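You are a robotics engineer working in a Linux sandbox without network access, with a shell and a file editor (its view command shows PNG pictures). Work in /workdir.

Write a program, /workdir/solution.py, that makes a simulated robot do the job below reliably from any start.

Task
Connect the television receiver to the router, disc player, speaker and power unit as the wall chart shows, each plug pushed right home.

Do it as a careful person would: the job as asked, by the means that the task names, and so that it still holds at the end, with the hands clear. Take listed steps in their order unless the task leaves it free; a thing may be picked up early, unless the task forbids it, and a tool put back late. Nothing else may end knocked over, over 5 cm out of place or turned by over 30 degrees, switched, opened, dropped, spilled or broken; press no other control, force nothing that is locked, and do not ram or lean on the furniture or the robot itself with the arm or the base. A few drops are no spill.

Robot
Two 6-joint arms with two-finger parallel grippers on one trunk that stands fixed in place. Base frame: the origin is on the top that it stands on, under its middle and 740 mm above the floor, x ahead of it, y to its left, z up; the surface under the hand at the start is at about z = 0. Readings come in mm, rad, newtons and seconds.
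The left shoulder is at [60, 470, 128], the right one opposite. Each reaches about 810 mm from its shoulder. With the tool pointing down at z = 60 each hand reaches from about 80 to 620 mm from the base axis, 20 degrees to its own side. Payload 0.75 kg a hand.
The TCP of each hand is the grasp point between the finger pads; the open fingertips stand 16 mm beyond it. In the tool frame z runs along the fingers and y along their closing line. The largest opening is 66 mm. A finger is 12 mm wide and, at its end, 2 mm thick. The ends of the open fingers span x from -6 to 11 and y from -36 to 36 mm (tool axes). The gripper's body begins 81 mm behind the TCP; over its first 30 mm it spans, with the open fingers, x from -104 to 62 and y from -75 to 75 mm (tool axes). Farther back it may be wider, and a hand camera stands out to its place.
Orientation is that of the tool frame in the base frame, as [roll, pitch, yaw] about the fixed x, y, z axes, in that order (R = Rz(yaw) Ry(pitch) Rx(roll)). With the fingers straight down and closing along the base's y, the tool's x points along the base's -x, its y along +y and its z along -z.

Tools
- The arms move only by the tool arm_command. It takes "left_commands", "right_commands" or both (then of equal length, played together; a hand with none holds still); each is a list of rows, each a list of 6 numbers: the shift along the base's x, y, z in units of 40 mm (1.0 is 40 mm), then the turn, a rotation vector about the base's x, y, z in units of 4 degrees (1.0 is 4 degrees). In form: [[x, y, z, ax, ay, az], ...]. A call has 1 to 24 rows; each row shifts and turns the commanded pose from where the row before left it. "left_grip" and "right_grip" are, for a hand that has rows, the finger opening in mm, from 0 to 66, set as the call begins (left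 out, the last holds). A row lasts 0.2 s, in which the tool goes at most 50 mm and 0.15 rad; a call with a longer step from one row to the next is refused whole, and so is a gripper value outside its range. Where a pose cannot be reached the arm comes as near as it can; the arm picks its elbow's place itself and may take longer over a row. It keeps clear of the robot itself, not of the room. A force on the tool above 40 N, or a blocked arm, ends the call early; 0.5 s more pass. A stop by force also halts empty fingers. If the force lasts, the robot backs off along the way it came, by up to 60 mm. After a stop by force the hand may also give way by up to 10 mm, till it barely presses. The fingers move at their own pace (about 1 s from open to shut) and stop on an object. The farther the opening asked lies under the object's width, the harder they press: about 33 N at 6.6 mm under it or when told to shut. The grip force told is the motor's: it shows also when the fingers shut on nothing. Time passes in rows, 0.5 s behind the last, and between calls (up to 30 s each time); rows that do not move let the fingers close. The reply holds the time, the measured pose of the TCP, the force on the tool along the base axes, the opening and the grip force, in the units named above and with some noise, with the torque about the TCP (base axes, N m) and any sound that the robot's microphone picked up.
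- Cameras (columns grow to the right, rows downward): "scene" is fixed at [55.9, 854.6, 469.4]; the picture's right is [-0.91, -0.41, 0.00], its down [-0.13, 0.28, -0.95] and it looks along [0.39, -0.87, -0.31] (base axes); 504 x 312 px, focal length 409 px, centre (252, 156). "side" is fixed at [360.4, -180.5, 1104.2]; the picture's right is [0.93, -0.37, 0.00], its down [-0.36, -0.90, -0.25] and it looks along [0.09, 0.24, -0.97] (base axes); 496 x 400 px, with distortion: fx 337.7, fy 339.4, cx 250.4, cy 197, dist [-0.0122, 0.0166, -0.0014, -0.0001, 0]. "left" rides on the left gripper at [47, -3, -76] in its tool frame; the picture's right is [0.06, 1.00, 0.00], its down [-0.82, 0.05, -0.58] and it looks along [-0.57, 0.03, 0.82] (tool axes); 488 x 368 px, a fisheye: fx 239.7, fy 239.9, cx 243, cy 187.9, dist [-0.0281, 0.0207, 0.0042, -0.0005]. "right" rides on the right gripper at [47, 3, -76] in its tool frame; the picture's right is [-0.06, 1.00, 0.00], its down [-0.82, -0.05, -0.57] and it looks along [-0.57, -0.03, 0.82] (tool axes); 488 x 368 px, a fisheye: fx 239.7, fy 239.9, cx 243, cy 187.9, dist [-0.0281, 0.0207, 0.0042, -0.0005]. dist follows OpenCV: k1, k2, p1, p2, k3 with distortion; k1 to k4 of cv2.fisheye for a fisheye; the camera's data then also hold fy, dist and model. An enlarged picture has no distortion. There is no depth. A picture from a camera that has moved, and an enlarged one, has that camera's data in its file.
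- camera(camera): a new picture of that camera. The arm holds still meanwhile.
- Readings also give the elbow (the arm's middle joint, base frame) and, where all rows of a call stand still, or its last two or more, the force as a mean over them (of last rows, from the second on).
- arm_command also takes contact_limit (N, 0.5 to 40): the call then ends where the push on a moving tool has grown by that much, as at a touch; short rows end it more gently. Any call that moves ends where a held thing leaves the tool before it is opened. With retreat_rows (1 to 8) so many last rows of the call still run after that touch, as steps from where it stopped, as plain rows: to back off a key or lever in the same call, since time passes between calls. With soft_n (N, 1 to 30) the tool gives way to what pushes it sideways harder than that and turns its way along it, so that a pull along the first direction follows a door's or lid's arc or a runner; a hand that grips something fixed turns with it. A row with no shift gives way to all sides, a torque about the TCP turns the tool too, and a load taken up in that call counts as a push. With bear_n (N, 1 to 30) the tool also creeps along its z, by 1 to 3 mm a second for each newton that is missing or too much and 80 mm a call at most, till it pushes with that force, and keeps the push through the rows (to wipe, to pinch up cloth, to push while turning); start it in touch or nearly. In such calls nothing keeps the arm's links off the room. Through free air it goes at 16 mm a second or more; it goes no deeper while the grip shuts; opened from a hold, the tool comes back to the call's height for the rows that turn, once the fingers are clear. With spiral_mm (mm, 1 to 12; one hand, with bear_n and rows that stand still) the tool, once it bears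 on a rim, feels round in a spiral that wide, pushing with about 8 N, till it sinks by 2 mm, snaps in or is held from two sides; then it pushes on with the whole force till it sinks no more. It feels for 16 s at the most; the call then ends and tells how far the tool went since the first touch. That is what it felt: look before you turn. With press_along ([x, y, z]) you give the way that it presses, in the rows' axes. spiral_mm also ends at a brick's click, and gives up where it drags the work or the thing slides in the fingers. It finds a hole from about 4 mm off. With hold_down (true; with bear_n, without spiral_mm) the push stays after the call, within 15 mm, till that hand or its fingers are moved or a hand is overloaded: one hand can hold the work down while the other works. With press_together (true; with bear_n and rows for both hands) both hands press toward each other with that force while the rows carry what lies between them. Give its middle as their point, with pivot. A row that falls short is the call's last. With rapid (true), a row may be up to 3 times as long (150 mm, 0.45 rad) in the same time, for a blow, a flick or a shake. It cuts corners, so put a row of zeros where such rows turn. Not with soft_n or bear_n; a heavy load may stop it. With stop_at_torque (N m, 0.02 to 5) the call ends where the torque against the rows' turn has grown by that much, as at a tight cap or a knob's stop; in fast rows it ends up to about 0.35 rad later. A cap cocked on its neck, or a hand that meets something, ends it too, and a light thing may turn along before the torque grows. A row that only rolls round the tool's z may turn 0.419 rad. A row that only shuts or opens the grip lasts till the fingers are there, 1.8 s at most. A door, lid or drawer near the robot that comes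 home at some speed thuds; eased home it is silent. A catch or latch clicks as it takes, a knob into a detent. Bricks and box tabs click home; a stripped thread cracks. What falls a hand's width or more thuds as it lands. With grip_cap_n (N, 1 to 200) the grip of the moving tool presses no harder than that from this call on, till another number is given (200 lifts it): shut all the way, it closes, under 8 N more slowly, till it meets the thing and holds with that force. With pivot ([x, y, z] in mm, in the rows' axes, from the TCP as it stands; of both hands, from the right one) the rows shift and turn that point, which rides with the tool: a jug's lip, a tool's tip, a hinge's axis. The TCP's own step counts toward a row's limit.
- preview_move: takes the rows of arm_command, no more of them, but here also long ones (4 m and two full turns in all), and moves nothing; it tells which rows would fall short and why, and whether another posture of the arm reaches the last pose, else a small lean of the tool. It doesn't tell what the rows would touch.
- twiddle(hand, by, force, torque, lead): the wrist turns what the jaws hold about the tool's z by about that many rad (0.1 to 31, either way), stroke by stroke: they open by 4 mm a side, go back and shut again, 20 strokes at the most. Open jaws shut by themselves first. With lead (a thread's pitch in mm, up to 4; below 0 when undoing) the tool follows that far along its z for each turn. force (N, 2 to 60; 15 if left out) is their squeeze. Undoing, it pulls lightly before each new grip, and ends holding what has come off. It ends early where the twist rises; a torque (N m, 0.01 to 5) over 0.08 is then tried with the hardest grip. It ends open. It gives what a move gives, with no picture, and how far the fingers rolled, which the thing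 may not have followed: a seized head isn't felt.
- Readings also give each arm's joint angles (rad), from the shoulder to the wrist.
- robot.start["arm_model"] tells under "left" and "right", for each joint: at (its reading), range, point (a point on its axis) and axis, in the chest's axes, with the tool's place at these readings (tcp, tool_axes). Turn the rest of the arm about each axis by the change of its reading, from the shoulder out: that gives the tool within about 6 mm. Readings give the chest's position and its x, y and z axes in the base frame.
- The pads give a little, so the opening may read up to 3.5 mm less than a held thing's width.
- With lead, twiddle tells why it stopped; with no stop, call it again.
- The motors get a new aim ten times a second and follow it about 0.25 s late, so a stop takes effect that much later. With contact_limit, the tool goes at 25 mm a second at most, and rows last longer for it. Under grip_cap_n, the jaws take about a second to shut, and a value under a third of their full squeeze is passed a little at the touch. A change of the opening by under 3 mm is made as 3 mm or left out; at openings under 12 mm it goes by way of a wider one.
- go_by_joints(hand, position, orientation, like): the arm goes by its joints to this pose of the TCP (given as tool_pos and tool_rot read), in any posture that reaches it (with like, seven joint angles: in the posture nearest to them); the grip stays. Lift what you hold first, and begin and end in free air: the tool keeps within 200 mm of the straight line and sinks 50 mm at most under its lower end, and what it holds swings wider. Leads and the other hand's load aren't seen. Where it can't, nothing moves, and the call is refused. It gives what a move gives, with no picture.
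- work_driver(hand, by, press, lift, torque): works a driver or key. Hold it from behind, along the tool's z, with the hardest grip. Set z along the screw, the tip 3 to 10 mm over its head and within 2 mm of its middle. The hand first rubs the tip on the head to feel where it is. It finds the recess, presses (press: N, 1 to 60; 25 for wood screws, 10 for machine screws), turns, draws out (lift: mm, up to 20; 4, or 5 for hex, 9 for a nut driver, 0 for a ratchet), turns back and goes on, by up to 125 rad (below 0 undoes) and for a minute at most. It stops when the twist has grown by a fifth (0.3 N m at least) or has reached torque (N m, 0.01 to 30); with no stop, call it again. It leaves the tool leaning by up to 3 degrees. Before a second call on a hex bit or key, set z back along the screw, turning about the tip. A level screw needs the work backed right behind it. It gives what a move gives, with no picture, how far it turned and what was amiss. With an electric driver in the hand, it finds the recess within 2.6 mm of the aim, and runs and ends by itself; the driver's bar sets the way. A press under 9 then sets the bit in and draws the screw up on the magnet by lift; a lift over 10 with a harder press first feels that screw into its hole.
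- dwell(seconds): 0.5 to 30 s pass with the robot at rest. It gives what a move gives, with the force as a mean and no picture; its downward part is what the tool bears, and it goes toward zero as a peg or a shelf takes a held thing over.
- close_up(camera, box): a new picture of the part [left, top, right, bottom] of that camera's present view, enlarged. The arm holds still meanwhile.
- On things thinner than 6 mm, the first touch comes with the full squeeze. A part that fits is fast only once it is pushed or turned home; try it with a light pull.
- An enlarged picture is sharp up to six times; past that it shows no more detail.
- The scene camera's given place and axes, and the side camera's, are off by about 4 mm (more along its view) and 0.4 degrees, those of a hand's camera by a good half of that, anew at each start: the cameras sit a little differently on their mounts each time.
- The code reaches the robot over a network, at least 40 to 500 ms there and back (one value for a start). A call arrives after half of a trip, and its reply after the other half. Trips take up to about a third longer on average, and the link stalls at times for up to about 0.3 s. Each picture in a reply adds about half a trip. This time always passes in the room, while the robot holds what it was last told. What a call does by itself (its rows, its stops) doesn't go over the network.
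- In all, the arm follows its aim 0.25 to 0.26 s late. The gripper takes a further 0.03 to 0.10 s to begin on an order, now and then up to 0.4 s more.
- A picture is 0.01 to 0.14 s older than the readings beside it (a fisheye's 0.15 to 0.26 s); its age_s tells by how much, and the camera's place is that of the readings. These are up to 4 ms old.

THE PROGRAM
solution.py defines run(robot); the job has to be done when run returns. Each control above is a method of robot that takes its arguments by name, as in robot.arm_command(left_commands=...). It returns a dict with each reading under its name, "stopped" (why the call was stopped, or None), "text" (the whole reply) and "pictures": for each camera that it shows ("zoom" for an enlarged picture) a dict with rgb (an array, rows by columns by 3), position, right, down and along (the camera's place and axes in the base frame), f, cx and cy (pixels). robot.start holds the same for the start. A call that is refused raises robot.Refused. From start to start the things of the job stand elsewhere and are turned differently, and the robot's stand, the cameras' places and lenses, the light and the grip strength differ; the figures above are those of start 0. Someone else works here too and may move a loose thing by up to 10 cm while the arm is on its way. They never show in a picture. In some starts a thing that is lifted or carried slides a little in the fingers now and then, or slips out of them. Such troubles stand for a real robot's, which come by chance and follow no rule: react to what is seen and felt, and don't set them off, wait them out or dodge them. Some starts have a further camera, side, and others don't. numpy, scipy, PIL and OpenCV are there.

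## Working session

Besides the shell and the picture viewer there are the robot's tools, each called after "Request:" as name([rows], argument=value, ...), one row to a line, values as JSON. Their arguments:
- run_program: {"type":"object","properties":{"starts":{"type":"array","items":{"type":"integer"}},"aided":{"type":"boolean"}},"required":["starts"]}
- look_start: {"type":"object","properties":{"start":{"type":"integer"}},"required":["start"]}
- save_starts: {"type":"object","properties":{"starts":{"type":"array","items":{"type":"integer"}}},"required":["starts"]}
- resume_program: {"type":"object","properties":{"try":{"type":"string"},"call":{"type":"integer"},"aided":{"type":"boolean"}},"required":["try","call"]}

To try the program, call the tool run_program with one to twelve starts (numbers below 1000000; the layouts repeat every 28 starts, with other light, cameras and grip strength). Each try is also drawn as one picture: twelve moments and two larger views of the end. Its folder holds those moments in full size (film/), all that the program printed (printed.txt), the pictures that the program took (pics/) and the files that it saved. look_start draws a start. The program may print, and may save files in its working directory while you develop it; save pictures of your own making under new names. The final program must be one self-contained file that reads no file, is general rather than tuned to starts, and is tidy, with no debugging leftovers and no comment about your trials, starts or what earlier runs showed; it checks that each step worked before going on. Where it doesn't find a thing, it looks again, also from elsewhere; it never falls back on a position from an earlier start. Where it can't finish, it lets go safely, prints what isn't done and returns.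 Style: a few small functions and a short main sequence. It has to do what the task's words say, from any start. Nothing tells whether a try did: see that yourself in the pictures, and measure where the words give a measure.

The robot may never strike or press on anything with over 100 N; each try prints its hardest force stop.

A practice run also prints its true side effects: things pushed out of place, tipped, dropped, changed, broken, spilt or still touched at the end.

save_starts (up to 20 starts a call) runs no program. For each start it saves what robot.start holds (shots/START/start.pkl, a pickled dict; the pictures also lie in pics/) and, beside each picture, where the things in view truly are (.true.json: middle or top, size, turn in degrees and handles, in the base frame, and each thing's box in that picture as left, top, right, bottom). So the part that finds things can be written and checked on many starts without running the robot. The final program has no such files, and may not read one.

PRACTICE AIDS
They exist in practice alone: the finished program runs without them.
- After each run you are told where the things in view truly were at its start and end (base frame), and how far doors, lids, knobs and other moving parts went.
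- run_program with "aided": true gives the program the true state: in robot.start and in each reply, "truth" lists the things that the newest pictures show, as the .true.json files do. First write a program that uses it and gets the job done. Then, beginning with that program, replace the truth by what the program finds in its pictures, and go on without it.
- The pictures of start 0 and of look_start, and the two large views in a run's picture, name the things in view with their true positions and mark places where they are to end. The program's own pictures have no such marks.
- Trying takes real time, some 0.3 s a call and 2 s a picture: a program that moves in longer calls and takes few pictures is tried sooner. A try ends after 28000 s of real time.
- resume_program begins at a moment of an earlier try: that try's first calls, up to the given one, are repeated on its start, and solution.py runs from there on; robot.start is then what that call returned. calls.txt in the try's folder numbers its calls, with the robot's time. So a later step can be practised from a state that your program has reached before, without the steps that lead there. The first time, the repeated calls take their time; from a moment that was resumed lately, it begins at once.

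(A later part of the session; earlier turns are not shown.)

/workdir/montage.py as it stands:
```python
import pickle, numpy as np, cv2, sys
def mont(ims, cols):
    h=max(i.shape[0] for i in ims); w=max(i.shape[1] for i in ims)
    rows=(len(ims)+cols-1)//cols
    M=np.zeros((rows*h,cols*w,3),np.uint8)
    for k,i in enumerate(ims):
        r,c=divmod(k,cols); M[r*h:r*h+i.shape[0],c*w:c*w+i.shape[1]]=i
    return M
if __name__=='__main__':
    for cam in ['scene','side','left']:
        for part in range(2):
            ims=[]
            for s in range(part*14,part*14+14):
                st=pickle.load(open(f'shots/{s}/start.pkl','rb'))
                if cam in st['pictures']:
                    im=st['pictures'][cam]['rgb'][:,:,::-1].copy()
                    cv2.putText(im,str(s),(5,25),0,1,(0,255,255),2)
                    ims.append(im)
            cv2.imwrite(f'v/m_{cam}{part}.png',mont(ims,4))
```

View /workdir/v/a.png

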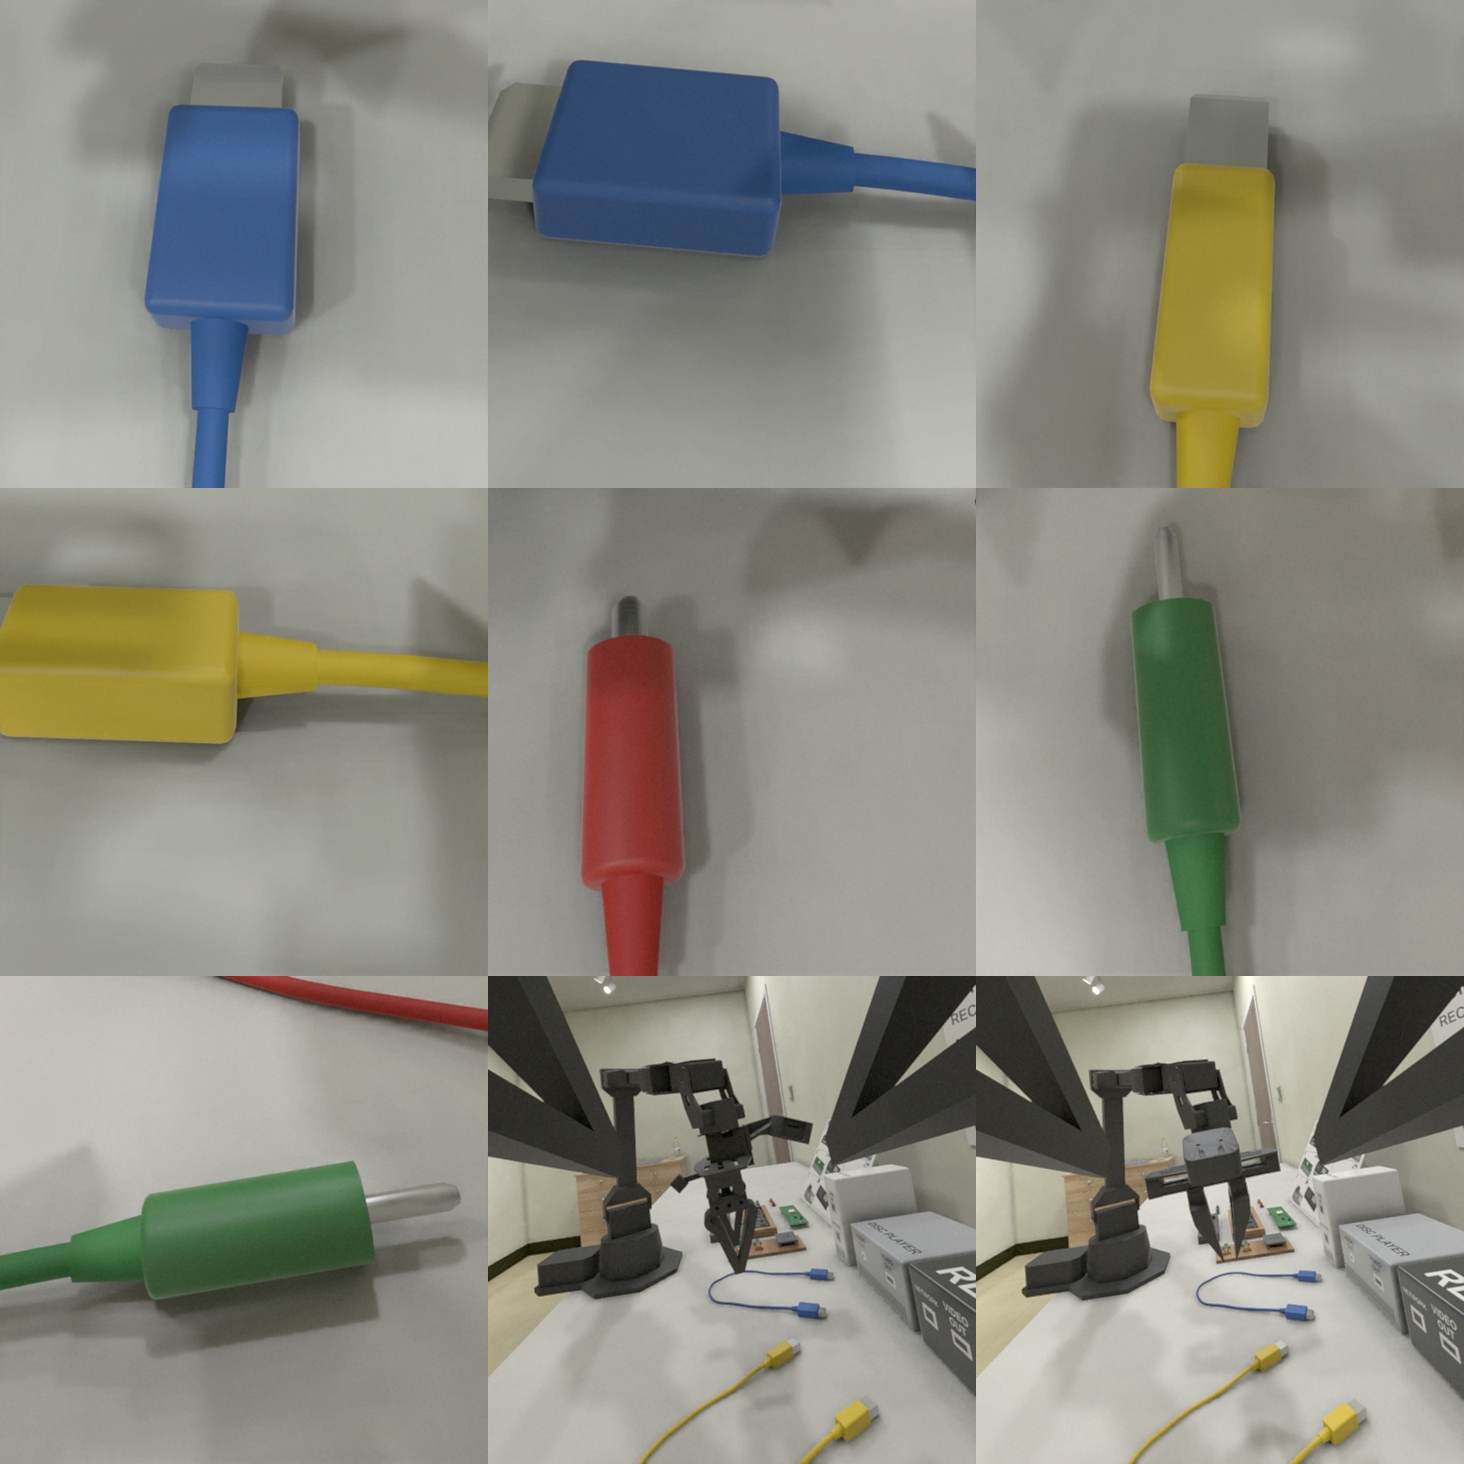

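```bash
cd /workdir; cp runs/008_start3/log.pkl survey3.pkl; python3 -c "
import glob,cv2,pickle,numpy as np
from montage import mont
L=pickle.load(open('survey3.pkl','rb'))
g=lambda im:(255*(im[::-1,::-1,::-1]/255.)**0.6).astype(np.uint8)
ims=[]
for t,i in [('recL',4),('recM',1),('recR',4),('disc',4),('router',4),('router',1),('spk',4),('pow',4),('pow',1)]:
    p=L[t][i]['pictures']['zoom']
    ims.append(g(p['rgb'])); print(t,p['f'],p['cx'],p['cy'],p['rgb'].shape)
cv2.imwrite('v/a.png',mont(ims,3))
"
```

```text
recL 416.8 243.8 461.5 (488, 488, 3)
recM 723.8 243.8 634.4 (488, 488, 3)
recR 416.8 243.8 461.5 (488, 488, 3)
disc 416.8 243.8 461.5 (488, 488, 3)
router 416.8 243.8 461.5 (488, 488, 3)
router 723.8 243.8 634.4 (488, 488, 3)
spk 416.8 243.8 461.5 (488, 488, 3)
pow 416.8 243.8 461.5 (488, 488, 3)
pow 723.8 243.8 634.4 (488, 488, 3)
```

View /workdir/v/a.png

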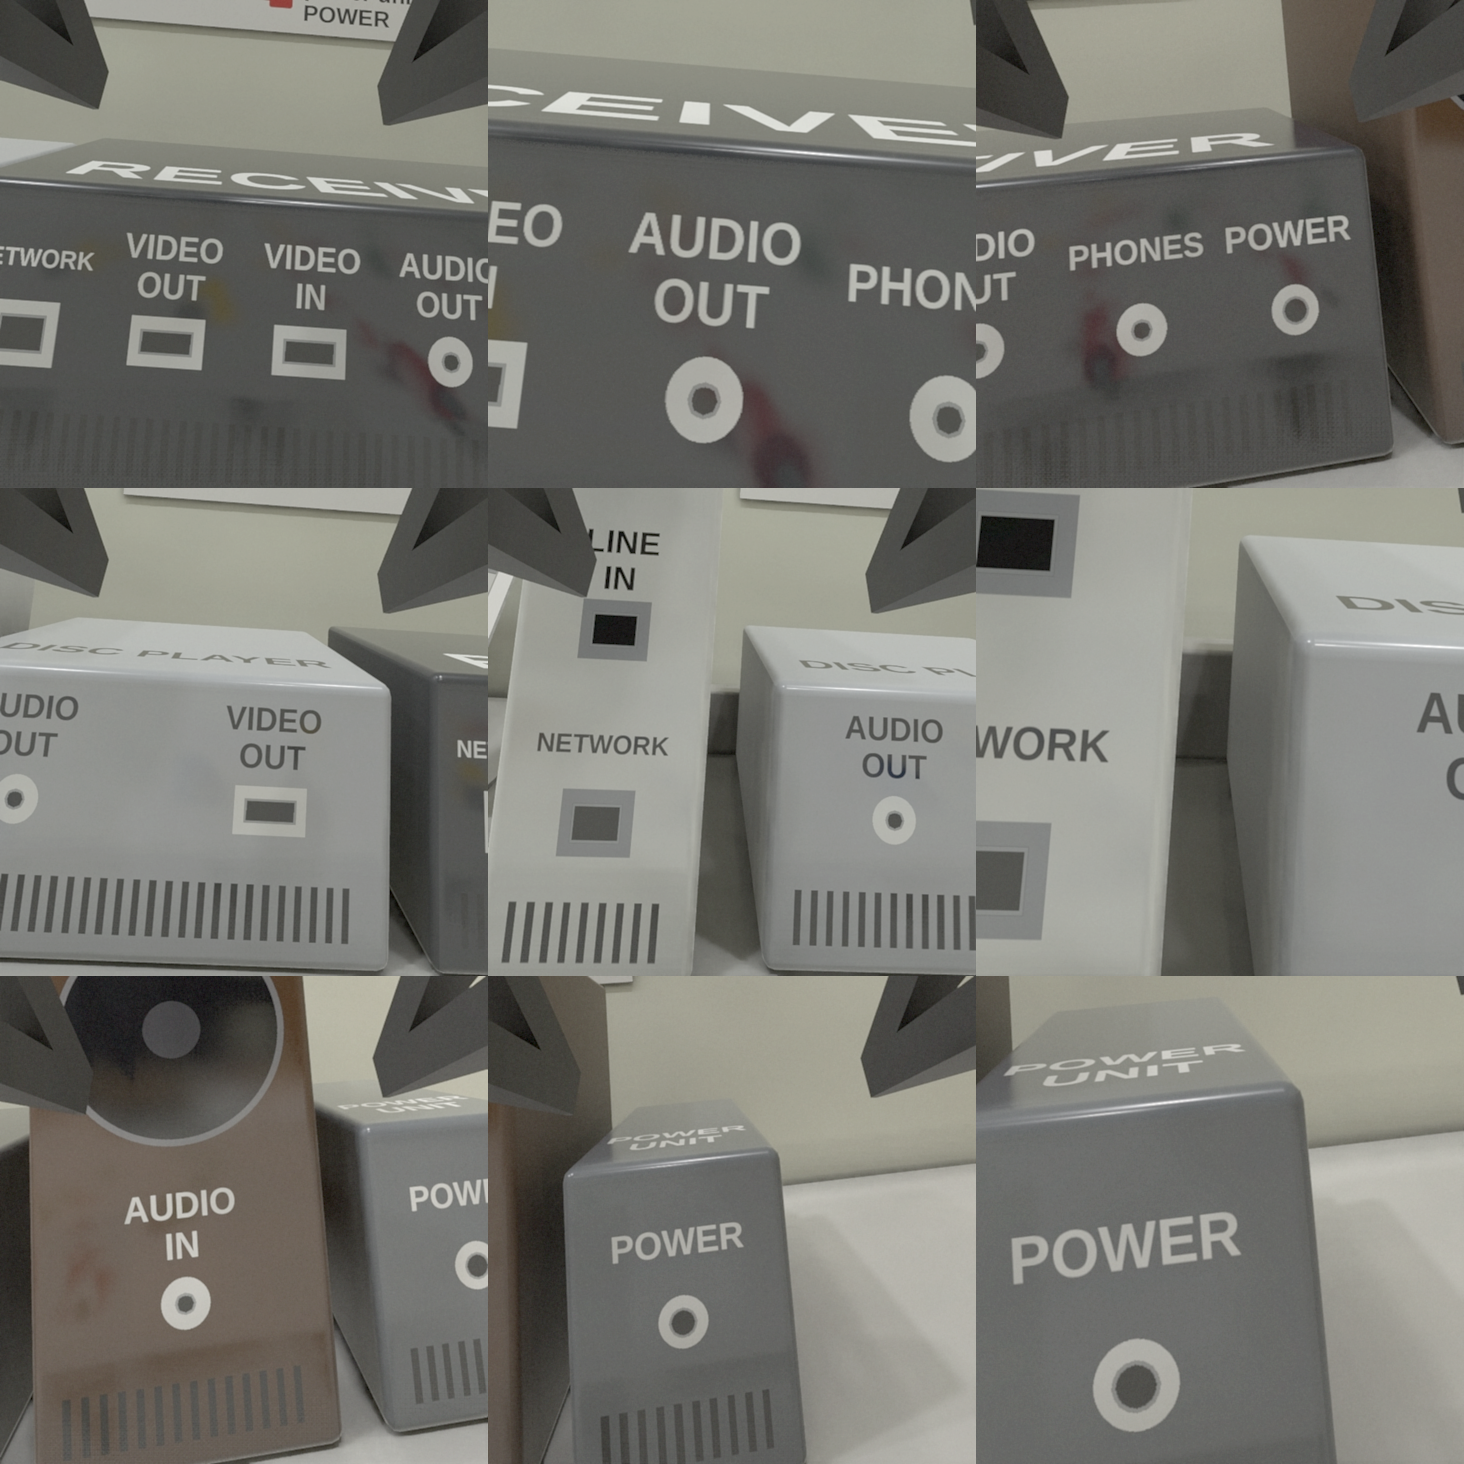

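```bash
cd /workdir; cat > cam0.py <<'EOF'
import numpy as np, cv2
from scipy.spatial.transform import Rotation as Rot
from scipy.optimize import least_squares
def proj(pic,P):
    P=np.asarray(P,float)
    x,y,z=P[...,0],P[...,1],P[...,2]
    if pic.get('model')=='fisheye':
        r=np.hypot(x,y)+1e-12; th=np.arctan2(r,z); k=pic['dist']; t2=th*th
        s=th*(1+t2*(k[0]+t2*(k[1]+t2*(k[2]+t2*k[3]))))/r
    else: s=1/z
    return np.stack([pic['cx']+pic['f']*x*s,pic['cy']+pic.get('fy',pic['f'])*y*s],-1)
def campose(pic):
    R=np.stack([pic['right'],pic['down'],pic['along']],1)
    return Rot.from_matrix(R).as_matrix(),np.array(pic['position'])
EOF
cat > rect0.py <<'EOF'
from cam0 import *
import pickle
from montage import mont
L=pickle.load(open('runs/005_start0/log.pkl','rb'))
Z=[l['pictures']['zoom'] for l in L if 'zoom' in l['pictures']]
k=2016/1960
# montage picks (display px), tile origin, face coordinates (y left, z up)
D={'disc':(Z[1],(1512,0),[((1505,126),(-80,0)),((1895,151),(80,0)),((1903,352),(80,85)),((1480,325),(-80,85))],160,85),
'router':(Z[2],(504,488),[((665,571),(-31,0)),((828,578),(31,0)),((742,680),(0,45)),((736,839),(0,100))],62,160),
'spk':(Z[4],(1008,976),[((1096,1067),(-44,0)),((1307,1067),(44,0)),((1199,1166),(0,45)),((1072,1423),(-44,135)),((1325,1423),(44,135))],88,170),
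'pow':(Z[5],(0,1464),[((141,1524),(-33,0)),((299,1525),(33,0)),((305,1736),(33,90)),((129,1733),(-33,90))],66,90),
}
out=[]
for n,(pic,o,pts,W,H) in D.items():
    R,p=campose(pic)
    uv=np.array([a for a,b in pts])*k-o; P=np.array([[0,*b] for a,b in pts],float)
    c={'disc':238,'router':372,'spk':-192,'pow':-282}[n]
    t0=R.T@(np.array([499,c,0])-p)
    def f(x): return np.r_[(proj(pic,P@(Rot.from_rotvec(x[:3]).as_matrix()@R.T).T+x[3:])-uv).ravel(),x[:3]*10]
    s=least_squares(f,np.r_[0,0,0,t0]); x=s.x
    print(n,np.degrees(x[:3]).round(1),(x[3:]-t0).round(1),s.fun.round(1))
    S=5
    yy,zz=np.meshgrid(W/2+5-np.arange((W+10)*S)/S,min(H,130)+5-np.arange((min(H,130)+10)*S)/S)
    m=proj(pic,np.stack([0*yy,yy,zz],-1)@(Rot.from_rotvec(x[:3]).as_matrix()@R.T).T+x[3:]).astype(np.float32)
    im=cv2.remap(pic['rgb'],m[...,0],m[...,1],cv2.INTER_CUBIC)
    im=(255*(im[...,::-1]/255.)**0.6).astype(np.uint8).copy()
    for z in range(0,min(H,130)+1,10): cv2.putText(im,str(z),(0,int((min(H,130)+5-z)*S)),0,.35,(0,255,255)); im[int((min(H,130)+5-z)*S),::4]=(0,255,255)
    for y in range(-80,81,10):
        if abs(y)<W/2+5: im[::4,int((W/2+5-y)*S)]=(0,255,255)
    out.append(np.pad(im,((700-im.shape[0],0),(0,0),(0,0))))
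cv2.imwrite('v/a.png',np.hstack(out))
EOF
python3 rect0.py
```

```text
disc [2.9 0.  0.8] [0.3 0.9 1.7] [ 3.7 -1.7 -0.4 -0.8 -0.9 -0.9 -2.1  3.1  0.5  0.   0.1]
router [-2.2  1.5 -0.1] [ -2.9  -2.4 -20. ] [-1.7 -0.1  1.6  0.2  0.2  1.5 -0.  -1.4 -0.4  0.3 -0. ]
spk [ 3.  -1.2  2.3] [-8.8 -7.  -5.8] [-5.   0.9  4.5 -0.6  1.   6.8 -3.  -3.5  2.4 -2.9  0.5 -0.2  0.4]
pow [ 2.1 -1.9  3. ] [-8.4 -8.7  1.6] [-0.  -0.2  0.5  0.3 -0.3 -0.9 -0.1  0.8  0.4 -0.3  0.5]
```

View /workdir/v/a.png

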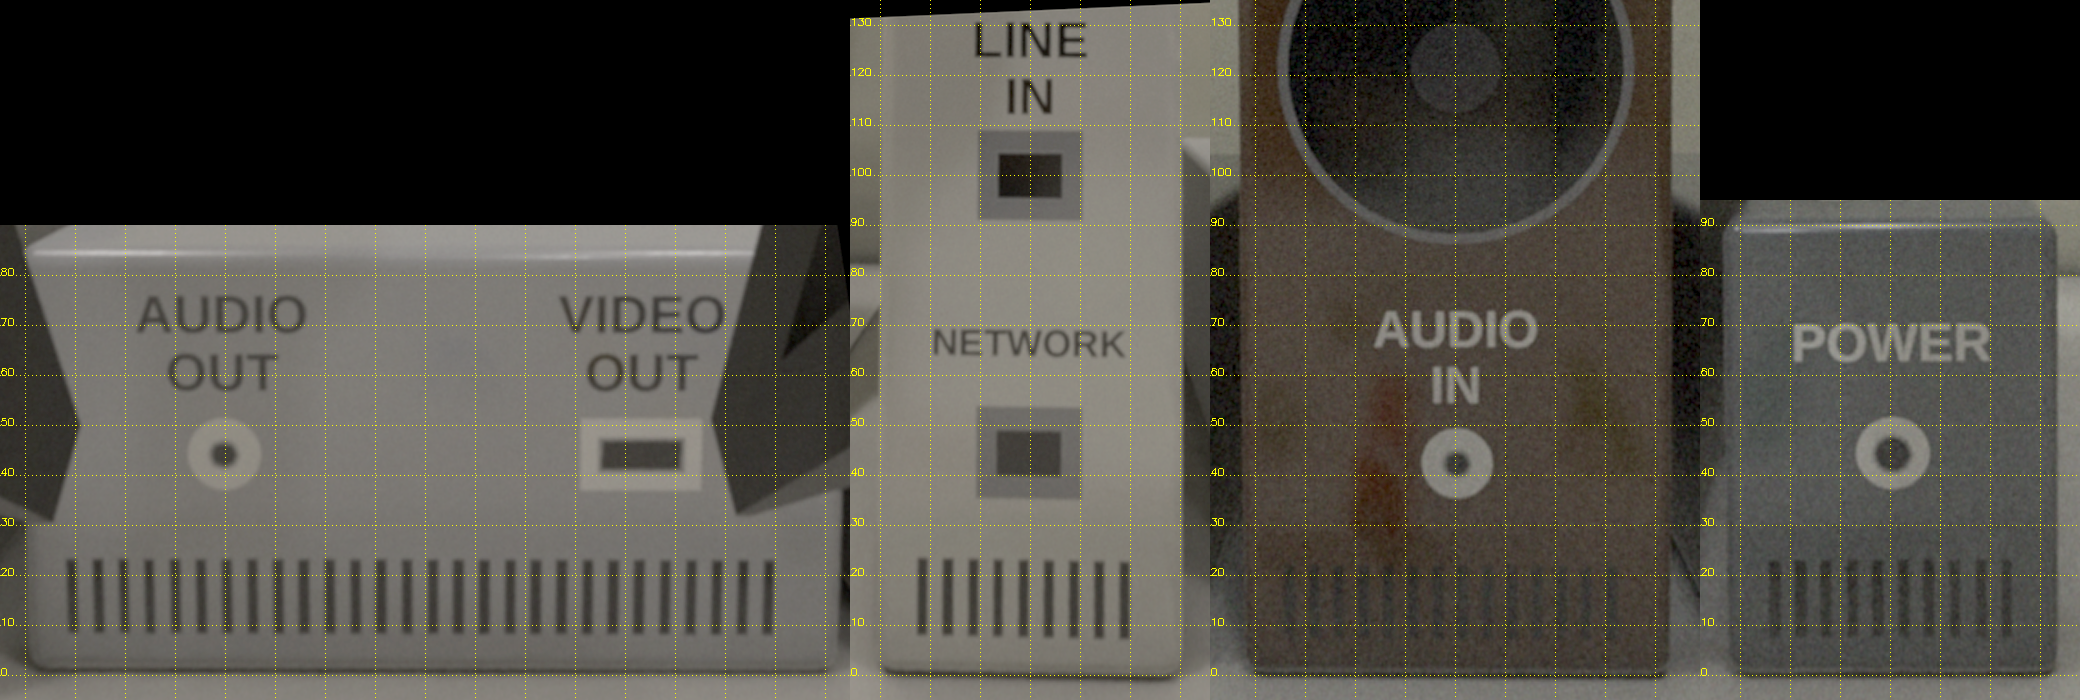

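```bash
cd /workdir; cat > calib_face.py <<'EOF'
from cam0 import *
import pickle,sys
def T_(R,p):
    T=np.eye(4);T[:3,:3]=R;T[:3,3]=p;return T
def app(T,P): return P@T[:3,:3].T+T[:3,3]
def nudge(T,x): return T@T_(Rot.from_rotvec(x[:3]).as_matrix(),x[3:])
G0=dict(v0=8.,v1=23.,vw=2.,net_w=20.6,net_h=18.4,vid_w=23.5,vid_h=13.6,aud_r=7.1,pow_r=7.3,line_w=20.6,line_h=17.6,
 net_hw=12.8,net_hh=9.,vid_hw=15.6,vid_hh=5.6,aud_hr=2.4,pow_hr=3.4,
 receiver_z=44.,disc_z=43.,router_z=44.,router_z2=99.,speaker_z=43.,power_z=44.,rec_p=44.,rec_o=0.,disc_y1=40.,disc_y2=-40.,router_y=0.,speaker_y=0.,power_y=0.,cone_z=122.,cone_r=35.,cone_ri=33.,bot=0.)
DEV={'receiver':(280,90),'disc':(160,85),'router':(62,160),'speaker':(88,170),'power':(66,90)}
def socks(n,g):
    if n=='receiver': return [(k,g['rec_o']+g['rec_p']*(2.5-i),g['receiver_z']) for i,k in enumerate(['net','vid','vid','aud','aud','pow'])]
    if n=='disc': return [('aud',g['disc_y1'],g['disc_z']),('vid',g['disc_y2'],g['disc_z'])]
    if n=='router': return [('net',g['router_y'],g['router_z']),('line',g['router_y'],g['router_z2'])]
    if n=='speaker': return [('aud',g['speaker_y'],g['speaker_z'])]
    return [('pow',g['power_y'],g['power_z'])]
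def rect(y,z,w,h,s,nw,nh):
    o=[]
    for t in np.linspace(-.35,.35,nw) if nw>1 else [0]: o+=[(y+t*w,z+h/2,0,-s),(y+t*w,z-h/2,0,s)]
    for t in np.linspace(-.35,.35,nh): o+=[(y+w/2,z+t*h,-s,0),(y-w/2,z+t*h,s,0)]
    return o
def circ(y,z,r,s,n):
    return [(y+r*np.cos(a),z+r*np.sin(a),-s*np.cos(a),-s*np.sin(a)) for a in np.arange(n)*2*np.pi/n]
def edges(n,g):
    W,H=DEV[n];o=[]
    for y in np.arange(W/2-10,-W/2+10,-5): o+=rect(y,(g['v0']+g['v1'])/2,g['vw'],g['v1']-g['v0'],-1,1,3)
    s=-1 if n=='router' else 1
    for k,y,z in socks(n,g):
        if k in('aud','pow'): o+=circ(y,z,g[k+'_r'],s,32)+circ(y,z,g[k+'_hr'],-1,12)
        else:
            o+=rect(y,z,g[k+'_w'],g[k+'_h'],s,12,8)
            if k!='line': o+=rect(y,z,g[k+'_hw'],g[k+'_hh'],-1,6,4)
    if n=='speaker': o+=circ(0,g['cone_z'],g['cone_ri'],-1,40)
    o=np.array(o,float)
    return np.c_[0*o[:,0],o[:,:2]],np.c_[0*o[:,0],o[:,2:]]
def gray(pic):
    if '_g' not in pic: pic['_g']=cv2.GaussianBlur(pic['rgb'].astype(np.float32).mean(2),(0,0),.8)
    return pic['_g']
def samp(img,uv,bv=np.nan):
    uv=uv.astype(np.float32)
    return cv2.remap(img,uv[...,0],uv[...,1],cv2.INTER_LINEAR,borderMode=cv2.BORDER_CONSTANT,borderValue=bv)
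def template(n,g,S):
    W,H=DEV[n]; K=8
    im=np.full((int(H*K),int(W*K)),.5,np.float32)
    px=lambda y,z:(int(round((W/2-y)*K)),int(round((H-z)*K)))
    for y in np.arange(W/2-10,-W/2+10,-5): cv2.rectangle(im,px(y+1,23),px(y-1,8),.45 if n in('receiver','speaker') else .3,-1)
    s=.35 if n=='router' else (.65 if n=='disc' else 1)
    for k,y,z in socks(n,g):
        if k in('aud','pow'): cv2.circle(im,px(y,z),int(g[k+'_r']*K),s,-1); cv2.circle(im,px(y,z),int(g[k+'_hr']*K),.25,-1)
        else:
            cv2.rectangle(im,px(y+g[k+'_w']/2,z+g[k+'_h']/2),px(y-g[k+'_w']/2,z-g[k+'_h']/2),s,-1)
            k='net' if k=='line' else k
            cv2.rectangle(im,px(y+g[k+'_hw']/2,z+g[k+'_hh']/2),px(y-g[k+'_hw']/2,z-g[k+'_hh']/2),.2,-1)
    return cv2.resize(im,(int(W*S),int(H*S)),interpolation=cv2.INTER_AREA)
def rectify(pic,T,y0,y1,z0,z1,S):
    yy,zz=np.meshgrid(y0-(np.arange(int((y0-y1)*S))+.5)/S,z1-(np.arange(int((z1-z0)*S))+.5)/S)
    return samp(gray(pic),proj(pic,app(T,np.stack([0*yy,yy,zz],-1))))
def band(im,S):
    ok=np.isfinite(im).astype(np.float32); im=np.nan_to_num(im)
    b=lambda s:cv2.GaussianBlur(im,(0,0),s*S)/(cv2.GaussianBlur(ok,(0,0),s*S)+1e-4)
    return (b(.6)-b(3))*ok
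def coarse(pic,T,n,g,yc):
    S=2;W,H=DEV[n]
    t=band(template(n,g,S),S)
    ya,yb=min(W/2-3,yc+55),max(-W/2+3,yc-55)
    t=t[int((H-54)*S):int((H-4)*S),int((W/2-ya)*S):int((W/2-yb)*S)]
    best=(-1,)
    for dx in np.arange(-20,21,4):
      for roll in np.arange(-8,8.1,2):
        T1=nudge(T,np.array([np.radians(roll),0,0,dx,0,0])); T1=T1@T_(np.eye(3),[0,0,0])
        im=band(rectify(pic,T1,ya+30,yb-30,-26,84,S),S)
        c=cv2.matchTemplate(im,t,cv2.TM_CCOEFF_NORMED)
        _,m,_,(u,v)=cv2.minMaxLoc(c)
        if m>best[0]: best=(m,nudge(T1,np.array([0,0,0,0,30-u/S,30-v/S])))
    return best
def measure(pic,T,P,N,reach):
    st=np.arange(-reach,reach+.01,.1)
    uv=proj(pic,app(T,P[:,None]+N[:,None]*st[None,:,None]))
    pr=samp(gray(pic),uv); d=(pr[:,2:]-pr[:,:-2]); ok=np.isfinite(d).all(1); d=np.nan_to_num(d)
    d=cv2.GaussianBlur(d,(7,1),1.2)
    k=d.argmax(1); ok&=(k>0)&(k<d.shape[1]-1); k=np.clip(k,1,d.shape[1]-2); i=np.arange(len(k))
    a,b,c=d[i,k-1],d[i,k],d[i,k+1]; ok&=b>1.0
    off=st[k+1]+.1*np.clip(.5*(a-c)/(a-2*b+c-1e-9),-.5,.5)
    return proj(pic,app(T,P+N*off[:,None])),ok,b
def resid(pic,T,P,N,uv):
    a=proj(pic,app(T,P)); t=proj(pic,app(T,P+np.cross(N,[1,0,0])*.1))-a; t/=np.linalg.norm(t,axis=1,keepdims=True)
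    d=uv-a
    return d[:,0]*t[:,1]-d[:,1]*t[:,0]
def fit(pics,T,n,g):
    P,N=edges(n,g)
    for reach in (2.4,2.4,2,2,1.5,1.5,1,1,.8):
        M=[measure(p,T,P,N,reach) for p in pics]
        f=lambda x:np.concatenate([resid(p,nudge(T,x),P[m[1]],N[m[1]],m[0][m[1]])*np.sqrt(np.minimum(m[2][m[1]]/5,1)) for p,m in zip(pics,M)]+[x[:3]*5])
        s=least_squares(f,np.zeros(6),loss='cauchy',f_scale=reach/2,x_scale=[.01]*3+[1]*3); T=nudge(T,s.x)
    return T,M,np.median(abs(s.fun)),len(s.fun)
if __name__=='__main__':
    jobs=[]
    L=pickle.load(open('survey3.pkl','rb'))
    for t,n,c,yc in [('recL','receiver',(499,5),70),('recM','receiver',(499,5),0),('recR','receiver',(499,5),-70),('disc','disc',(499,238),0),('router','router',(491,371),0),('spk','speaker',(499,-192),0),('pow','power',(499,-282),0)]:
        jobs.append((t,n,c,yc,[l['pictures']['zoom'] for l in L[t][:0:-1]]))
    L=pickle.load(open('runs/005_start0/log.pkl','rb')); Z=[l['pictures']['zoom'] for l in L if 'zoom' in l['pictures']]
    for z,(n,c,yc) in zip(Z,[('receiver',(499,5),85),('disc',(499,238),0),('router',(490,372),0),('receiver',(499,5),-65),('speaker',(499,-192),0),('power',(499,-282),0)]): jobs.append(('s0',n,c,yc,[z]))
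    for s,x0,y0,ro,pw in [(1,499,5,(499,362),(455,-284)),(2,449,-45,(432,315),(440,-335)),(3,499,5,(491,371),(499,-282)),(4,499,-95,(499,262),(477,-387)),(6,449,-45,(449,317),(445,-333))]:
        L=pickle.load(open(f'runs/006_start{s}/log.pkl','rb')); Z=[l['pictures']['zoom'] for l in L if 'zoom' in l['pictures']]
        for z,(n,c,yc) in zip(Z,[('receiver',(x0,y0),70),('disc',(x0,y0+233),0),('router',ro,0),('receiver',(x0,y0),-70),('speaker',(x0,y0-197),0),('power',pw,0)]): jobs.append((f's{s}',n,c,yc,[z]))
    out=[]
    for t,n,c,yc,pics in jobs:
        C=T_(*campose(pics[0])); F=T_(np.eye(3),[*c,0]); T=np.linalg.inv(C)@F
        m,T=coarse(pics[0],T,n,G0,yc)
        T,M,r,k=fit(pics,T,n,G0)
        Ct=F@np.linalg.inv(T)
        print(t,n,round(m,2),round(r,2),k,np.degrees(Rot.from_matrix(Ct[:3,:3]@C[:3,:3].T).as_rotvec()).round(1),(Ct[:3,3]-C[:3,3]).round(1))
        out.append((t,n,pics,T,r))
    pickle.dump(out,open('facefits.pkl','wb'))
EOF
time python3 calib_face.py
```

```text
recL receiver 0.88 0.64 645 [-1.2 -2.9 -1.3] [ -5.4 -24.4   3.3]
recM receiver 0.91 0.58 553 [-1.9 -1.3 -1.6] [ -1.6 -19.2   8.1]
recR receiver 0.83 0.61 349 [ 0.6  4.6 -5.3] [18.4 -4.7  5.8]
disc disc 0.74 0.41 563 [-1.5 -4.9 -3.4] [ -8.5 -19.6  -4.9]
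router router 0.9 0.34 364 [-1.1  0.4 -5.1] [ -0.3 -12.4   4.2]
spk speaker 0.95 0.31 327 [ 1.9 -2.3 -3.9] [  7.2 -11.   -6.2]
pow power 0.95 0.46 214 [ 2.   0.4 -4.2] [ 10.6 -10.1   2.9]
s0 receiver 0.9 0.25 143 [-1.7  4.8 -0.5] [11.9  6.4  7.2]
s0 disc 0.88 0.22 324 [-0.6 -1.   0.6] [ 0.8  0.5 -7.4]
s0 router 0.96 0.18 175 [-0.6  2.  -0.4] [17.1  5.4  0.9]
s0 receiver 0.93 0.27 179 [-1.4  3.3  1.4] [10.   8.2 15. ]
s0 speaker 0.93 0.15 131 [-1.6 -1.6  3.5] [3.2 2.  0.9]
s0 power 0.94 0.21 127 [-2.1 -0.8  3. ] [3.  4.7 3.4]
s1 receiver 0.9 0.29 202 [ 0.2 -0.4  1.1] [ 8.6  1.7 -5. ]
s1 disc 0.9 0.24 324 [ 1.4 -2.9  1.7] [ -3.5  -1.9 -10.2]
s1 router 0.94 0.19 171 [1.4 1.3 1.7] [ 7.5 -1.4 -1.9]
s1 receiver 0.9 0.26 183 [-0.3  3.3 -3.1] [13.4  5.1  4.4]
s1 speaker 0.93 0.11 81 [ 0.5  0.8 -2.3] [ 3.1 -0.5 -2.5]
s1 power 0.92 0.2 125 [ 0.5  1.3 -2.5] [ 1.8  1.2 -0.1]
s2 receiver 0.92 0.31 218 [-0.5  0.3  0.2] [ 3.4 -6.2 -0.8]
s2 disc 0.96 0.22 324 [-0.2 -2.1 -0.1] [-6.6 -5.  -6.1]
s2 router 0.96 0.19 174 [-0.   0.6 -1. ] [ 3.7 -1.6 -0.2]
s2 receiver 0.94 0.23 173 [-0.5  4.   1.8] [13.7  1.2  4.3]
s2 speaker 0.95 0.11 106 [-0.2  0.3  2.2] [ 1.7 -2.2 -4.6]
s2 power 0.94 0.21 123 [-0.2  0.5  2. ] [ 9.3 -1.3 -0.6]
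s3 receiver 0.88 0.28 217 [-0.2 -4.2  0.7] [  2.  -11.8  -4.5]
s3 disc 0.85 0.23 328 [ 1.2 -5.5  0.6] [ -4.5 -12.4  -7.2]
s3 router 0.94 0.21 172 [ 1.9 -1.6 -1.2] [ 5.9 -2.   0.3]
s3 receiver 0.83 0.25 144 [ 0.1  4.7 -3.6] [18.4 -2.9  1.9]
s3 speaker 0.92 0.12 74 [ 0.9  2.  -3.6] [ 8.5 -5.5 -4.6]
s3 power 0.92 0.14 125 [ 1.3  2.3 -3.5] [ 7.1 -4.9 -1.1]
s4 receiver 0.93 0.26 212 [-0.8  0.4  1.3] [ 2.3  2.1 -4.1]
s4 disc 0.91 0.2 325 [-0.4 -1.4  2.1] [-7.1 -0.  -5.7]
s4 router 0.9 0.21 174 [-0.5  1.5  2.1] [ 3.2 -0.4  2.3]
s4 receiver 0.9 0.27 163 [0.7 5.9 1.2] [15.6 -7.1 11.5]
s4 speaker 0.95 0.1 113 [0.7 1.2 0.9] [-0.3 -6.  -0.3]
s4 power 0.91 0.21 123 [0.9 1.  4.3] [ -1.  -13.8   2. ]
s6 receiver 0.91 0.31 216 [ 0.   2.  -0.6] [ 8.3  4.2 -3.1]
s6 disc 0.89 0.25 321 [ 0.5 -1.   0.3] [-5.4  1.8 -9.1]
s6 router 0.94 0.19 172 [ 0.2  2.2 -2.1] [ 5.9  8.4 -1.2]
s6 receiver 0.9 0.31 185 [-2.  -0.6  0.6] [16.2  2.3 -0.8]
s6 speaker 0.94 0.11 74 [-2.  -1.3  1.6] [12.  -3.  -4.6]
s6 power 0.94 0.15 121 [-2.6 -0.2  0.7] [ 7.3 -1.5 -1.7]
real	0m20.215s
user	0m19.865s
sys	0m0.426s
```

```bash
cd /workdir; cat > calib_face2.py <<'EOF'
from calib_face import *
from scipy.sparse import lil_matrix
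F=pickle.load(open('facefits.pkl','rb'))
g=dict(G0); g['du']=0.
keys=[k for k in g if k not in('v0','bot','cone_r')]
Ts=[f[3] for f in F]
def sh(p,du):
    q=dict(p); q['cx']=p['cx']+du; q['cy']=p['cy']+du; return q
for it in range(4):
    Ms=[]
    for f,T in zip(F,Ts):
        P,N=edges(f[1],g); Ms.append([measure(sh(p,g['du']),T,P,N,1.5 if it<2 else .8) for p in f[2]])
    def fun(x,split=False):
        h=dict(g); h.update({k:g[k]+v for k,v in zip(keys,x)}); E={n:edges(n,h) for n in DEV}; o=[]
        for i,(f,T,M) in enumerate(zip(F,Ts,Ms)):
            P,N=E[f[1]]; T1=nudge(T,x[len(keys)+6*i:][:6]*[.01,.01,.01,1,1,1])
            o.append(np.concatenate([resid(sh(p,h['du']),T1,P[m[1]],N[m[1]],m[0][m[1]])*np.sqrt(np.minimum(m[2][m[1]]/5,1)) for p,m in zip(f[2],M)]))
        return o if split else np.concatenate(o+[x[:len(keys)]*.05])
    x0=np.zeros(len(keys)+6*len(F)); o=fun(x0,True)
    S=lil_matrix((sum(map(len,o))+len(keys),len(x0))); S[:,:len(keys)]=1; a=0
    for i,r in enumerate(o): S[a:a+len(r),len(keys)+6*i:len(keys)+6*i+6]=1; a+=len(r)
    s=least_squares(fun,x0,jac_sparsity=S,loss='soft_l1',f_scale=.3,max_nfev=15,diff_step=None)
    g.update({k:g[k]+v for k,v in zip(keys,s.x)})
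    Ts=[nudge(T,s.x[len(keys)+6*i:][:6]*[.01,.01,.01,1,1,1]) for i,T in enumerate(Ts)]
    print(np.median(abs(s.fun)))
print({k:round(float(v),2) for k,v in g.items()})
pickle.dump((g,[(f[0],f[1],[sh(p,g['du']) for p in f[2]],T) for f,T in zip(F,Ts)]),open('facefits2.pkl','wb'))
EOF
time python3 calib_face2.py
```

```text
0.18575440727670806
0.1838558150704905
0.18257187709899472
0.18291893456768266
{'v0': 8.0, 'v1': 23.18, 'vw': 2.14, 'net_w': 21.06, 'net_h': 18.21, 'vid_w': 23.17, 'vid_h': 14.13, 'aud_r': 7.06, 'pow_r': 7.06, 'line_w': 20.96, 'line_h': 17.93, 'net_hw': 12.97, 'net_hh': 9.06, 'vid_hw': 15.4, 'vid_hh': 5.8, 'aud_hr': 2.34, 'pow_hr': 3.34, 'receiver_z': 44.27, 'disc_z': 44.1, 'router_z': 44.14, 'router_z2': 99.25, 'speaker_z': 44.06, 'power_z': 44.18, 'rec_p': 44.95, 'rec_o': -0.06, 'disc_y1': 40.06, 'disc_y2': -39.89, 'router_y': 0.1, 'speaker_y': -0.04, 'power_y': -0.09, 'cone_z': 123.5, 'cone_r': 35.0, 'cone_ri': 33.12, 'bot': 0.0, 'du': -0.37}
real	0m21.279s
user	0m24.497s
sys	0m0.356s
```

```bash
cd /workdir; cat > calib_face3.py <<'EOF'
from calib_face import *
g,F=pickle.load(open('facefits2.pkl','rb'))
S=8; out={}
for n,(W,H) in DEV.items():
    num=0;den=0
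    st=[];ws=[]
    for t,m,pics,T in F:
        if m!=n: continue
        for p in pics:
            p.pop('_g',None); p['_g']=p['rgb'].astype(np.float32).mean(2)
            im=rectify(p,T,W/2+4,-W/2-4,-4,H+4,S)
            z=abs((T[:3,3]+T[:3,2]*44)[2]); res=p['f']/z
            if res>2.8: st.append(im); ws.append(res)
    st=np.array(st); 
    ref=[np.nanmedian(s[int((H+4-35)*S):int((H+4-27)*S),8*S:-8*S]) for s in st]
    st=np.array([s/r for s,r in zip(st,ref) if np.isfinite(r)])
    out[n]=np.nanmedian(st,0); print(n,len(st),np.round(ws,1))
pickle.dump(out,open('faceavg.pkl','wb'))
v=lambda n:np.clip(np.nan_to_num(out[n])/np.nanpercentile(out[n],99.5)*255,0,255).astype(np.uint8)
a=v('receiver'); b=np.hstack([np.pad(v(n)[-140*S:],((max(0,140*S-v(n).shape[0]),0),(0,0))) for n in('disc','router','speaker','power')])
a=np.pad(a,((0,0),(0,b.shape[1]-a.shape[1])))
cv2.imwrite('v/a.png',cv2.resize(np.vstack([a,b]),None,fx=.5,fy=.5,interpolation=cv2.INTER_AREA))
EOF
python3 calib_face3.py 2>&1 | grep -v -i warn
```

```text
  out[n]=np.nanmedian(st,0); print(n,len(st),np.round(ws,1))
  ref=[np.nanmedian(s[int((H+4-35)*S):int((H+4-27)*S),8*S:-8*S]) for s in st]
receiver 12 [3.2 4.6 4.6 5.5 3.2 4.6 4.6 5.5 3.7 5.3 5.3 6.4]
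disc 4 [3.2 4.6 4.6 5.5]
router 4 [3.4 5.  5.  6.  3. ]
speaker 4 [3.5 5.  5.  6. ]
power 4 [3.5 5.1 5.1 6.1]
```

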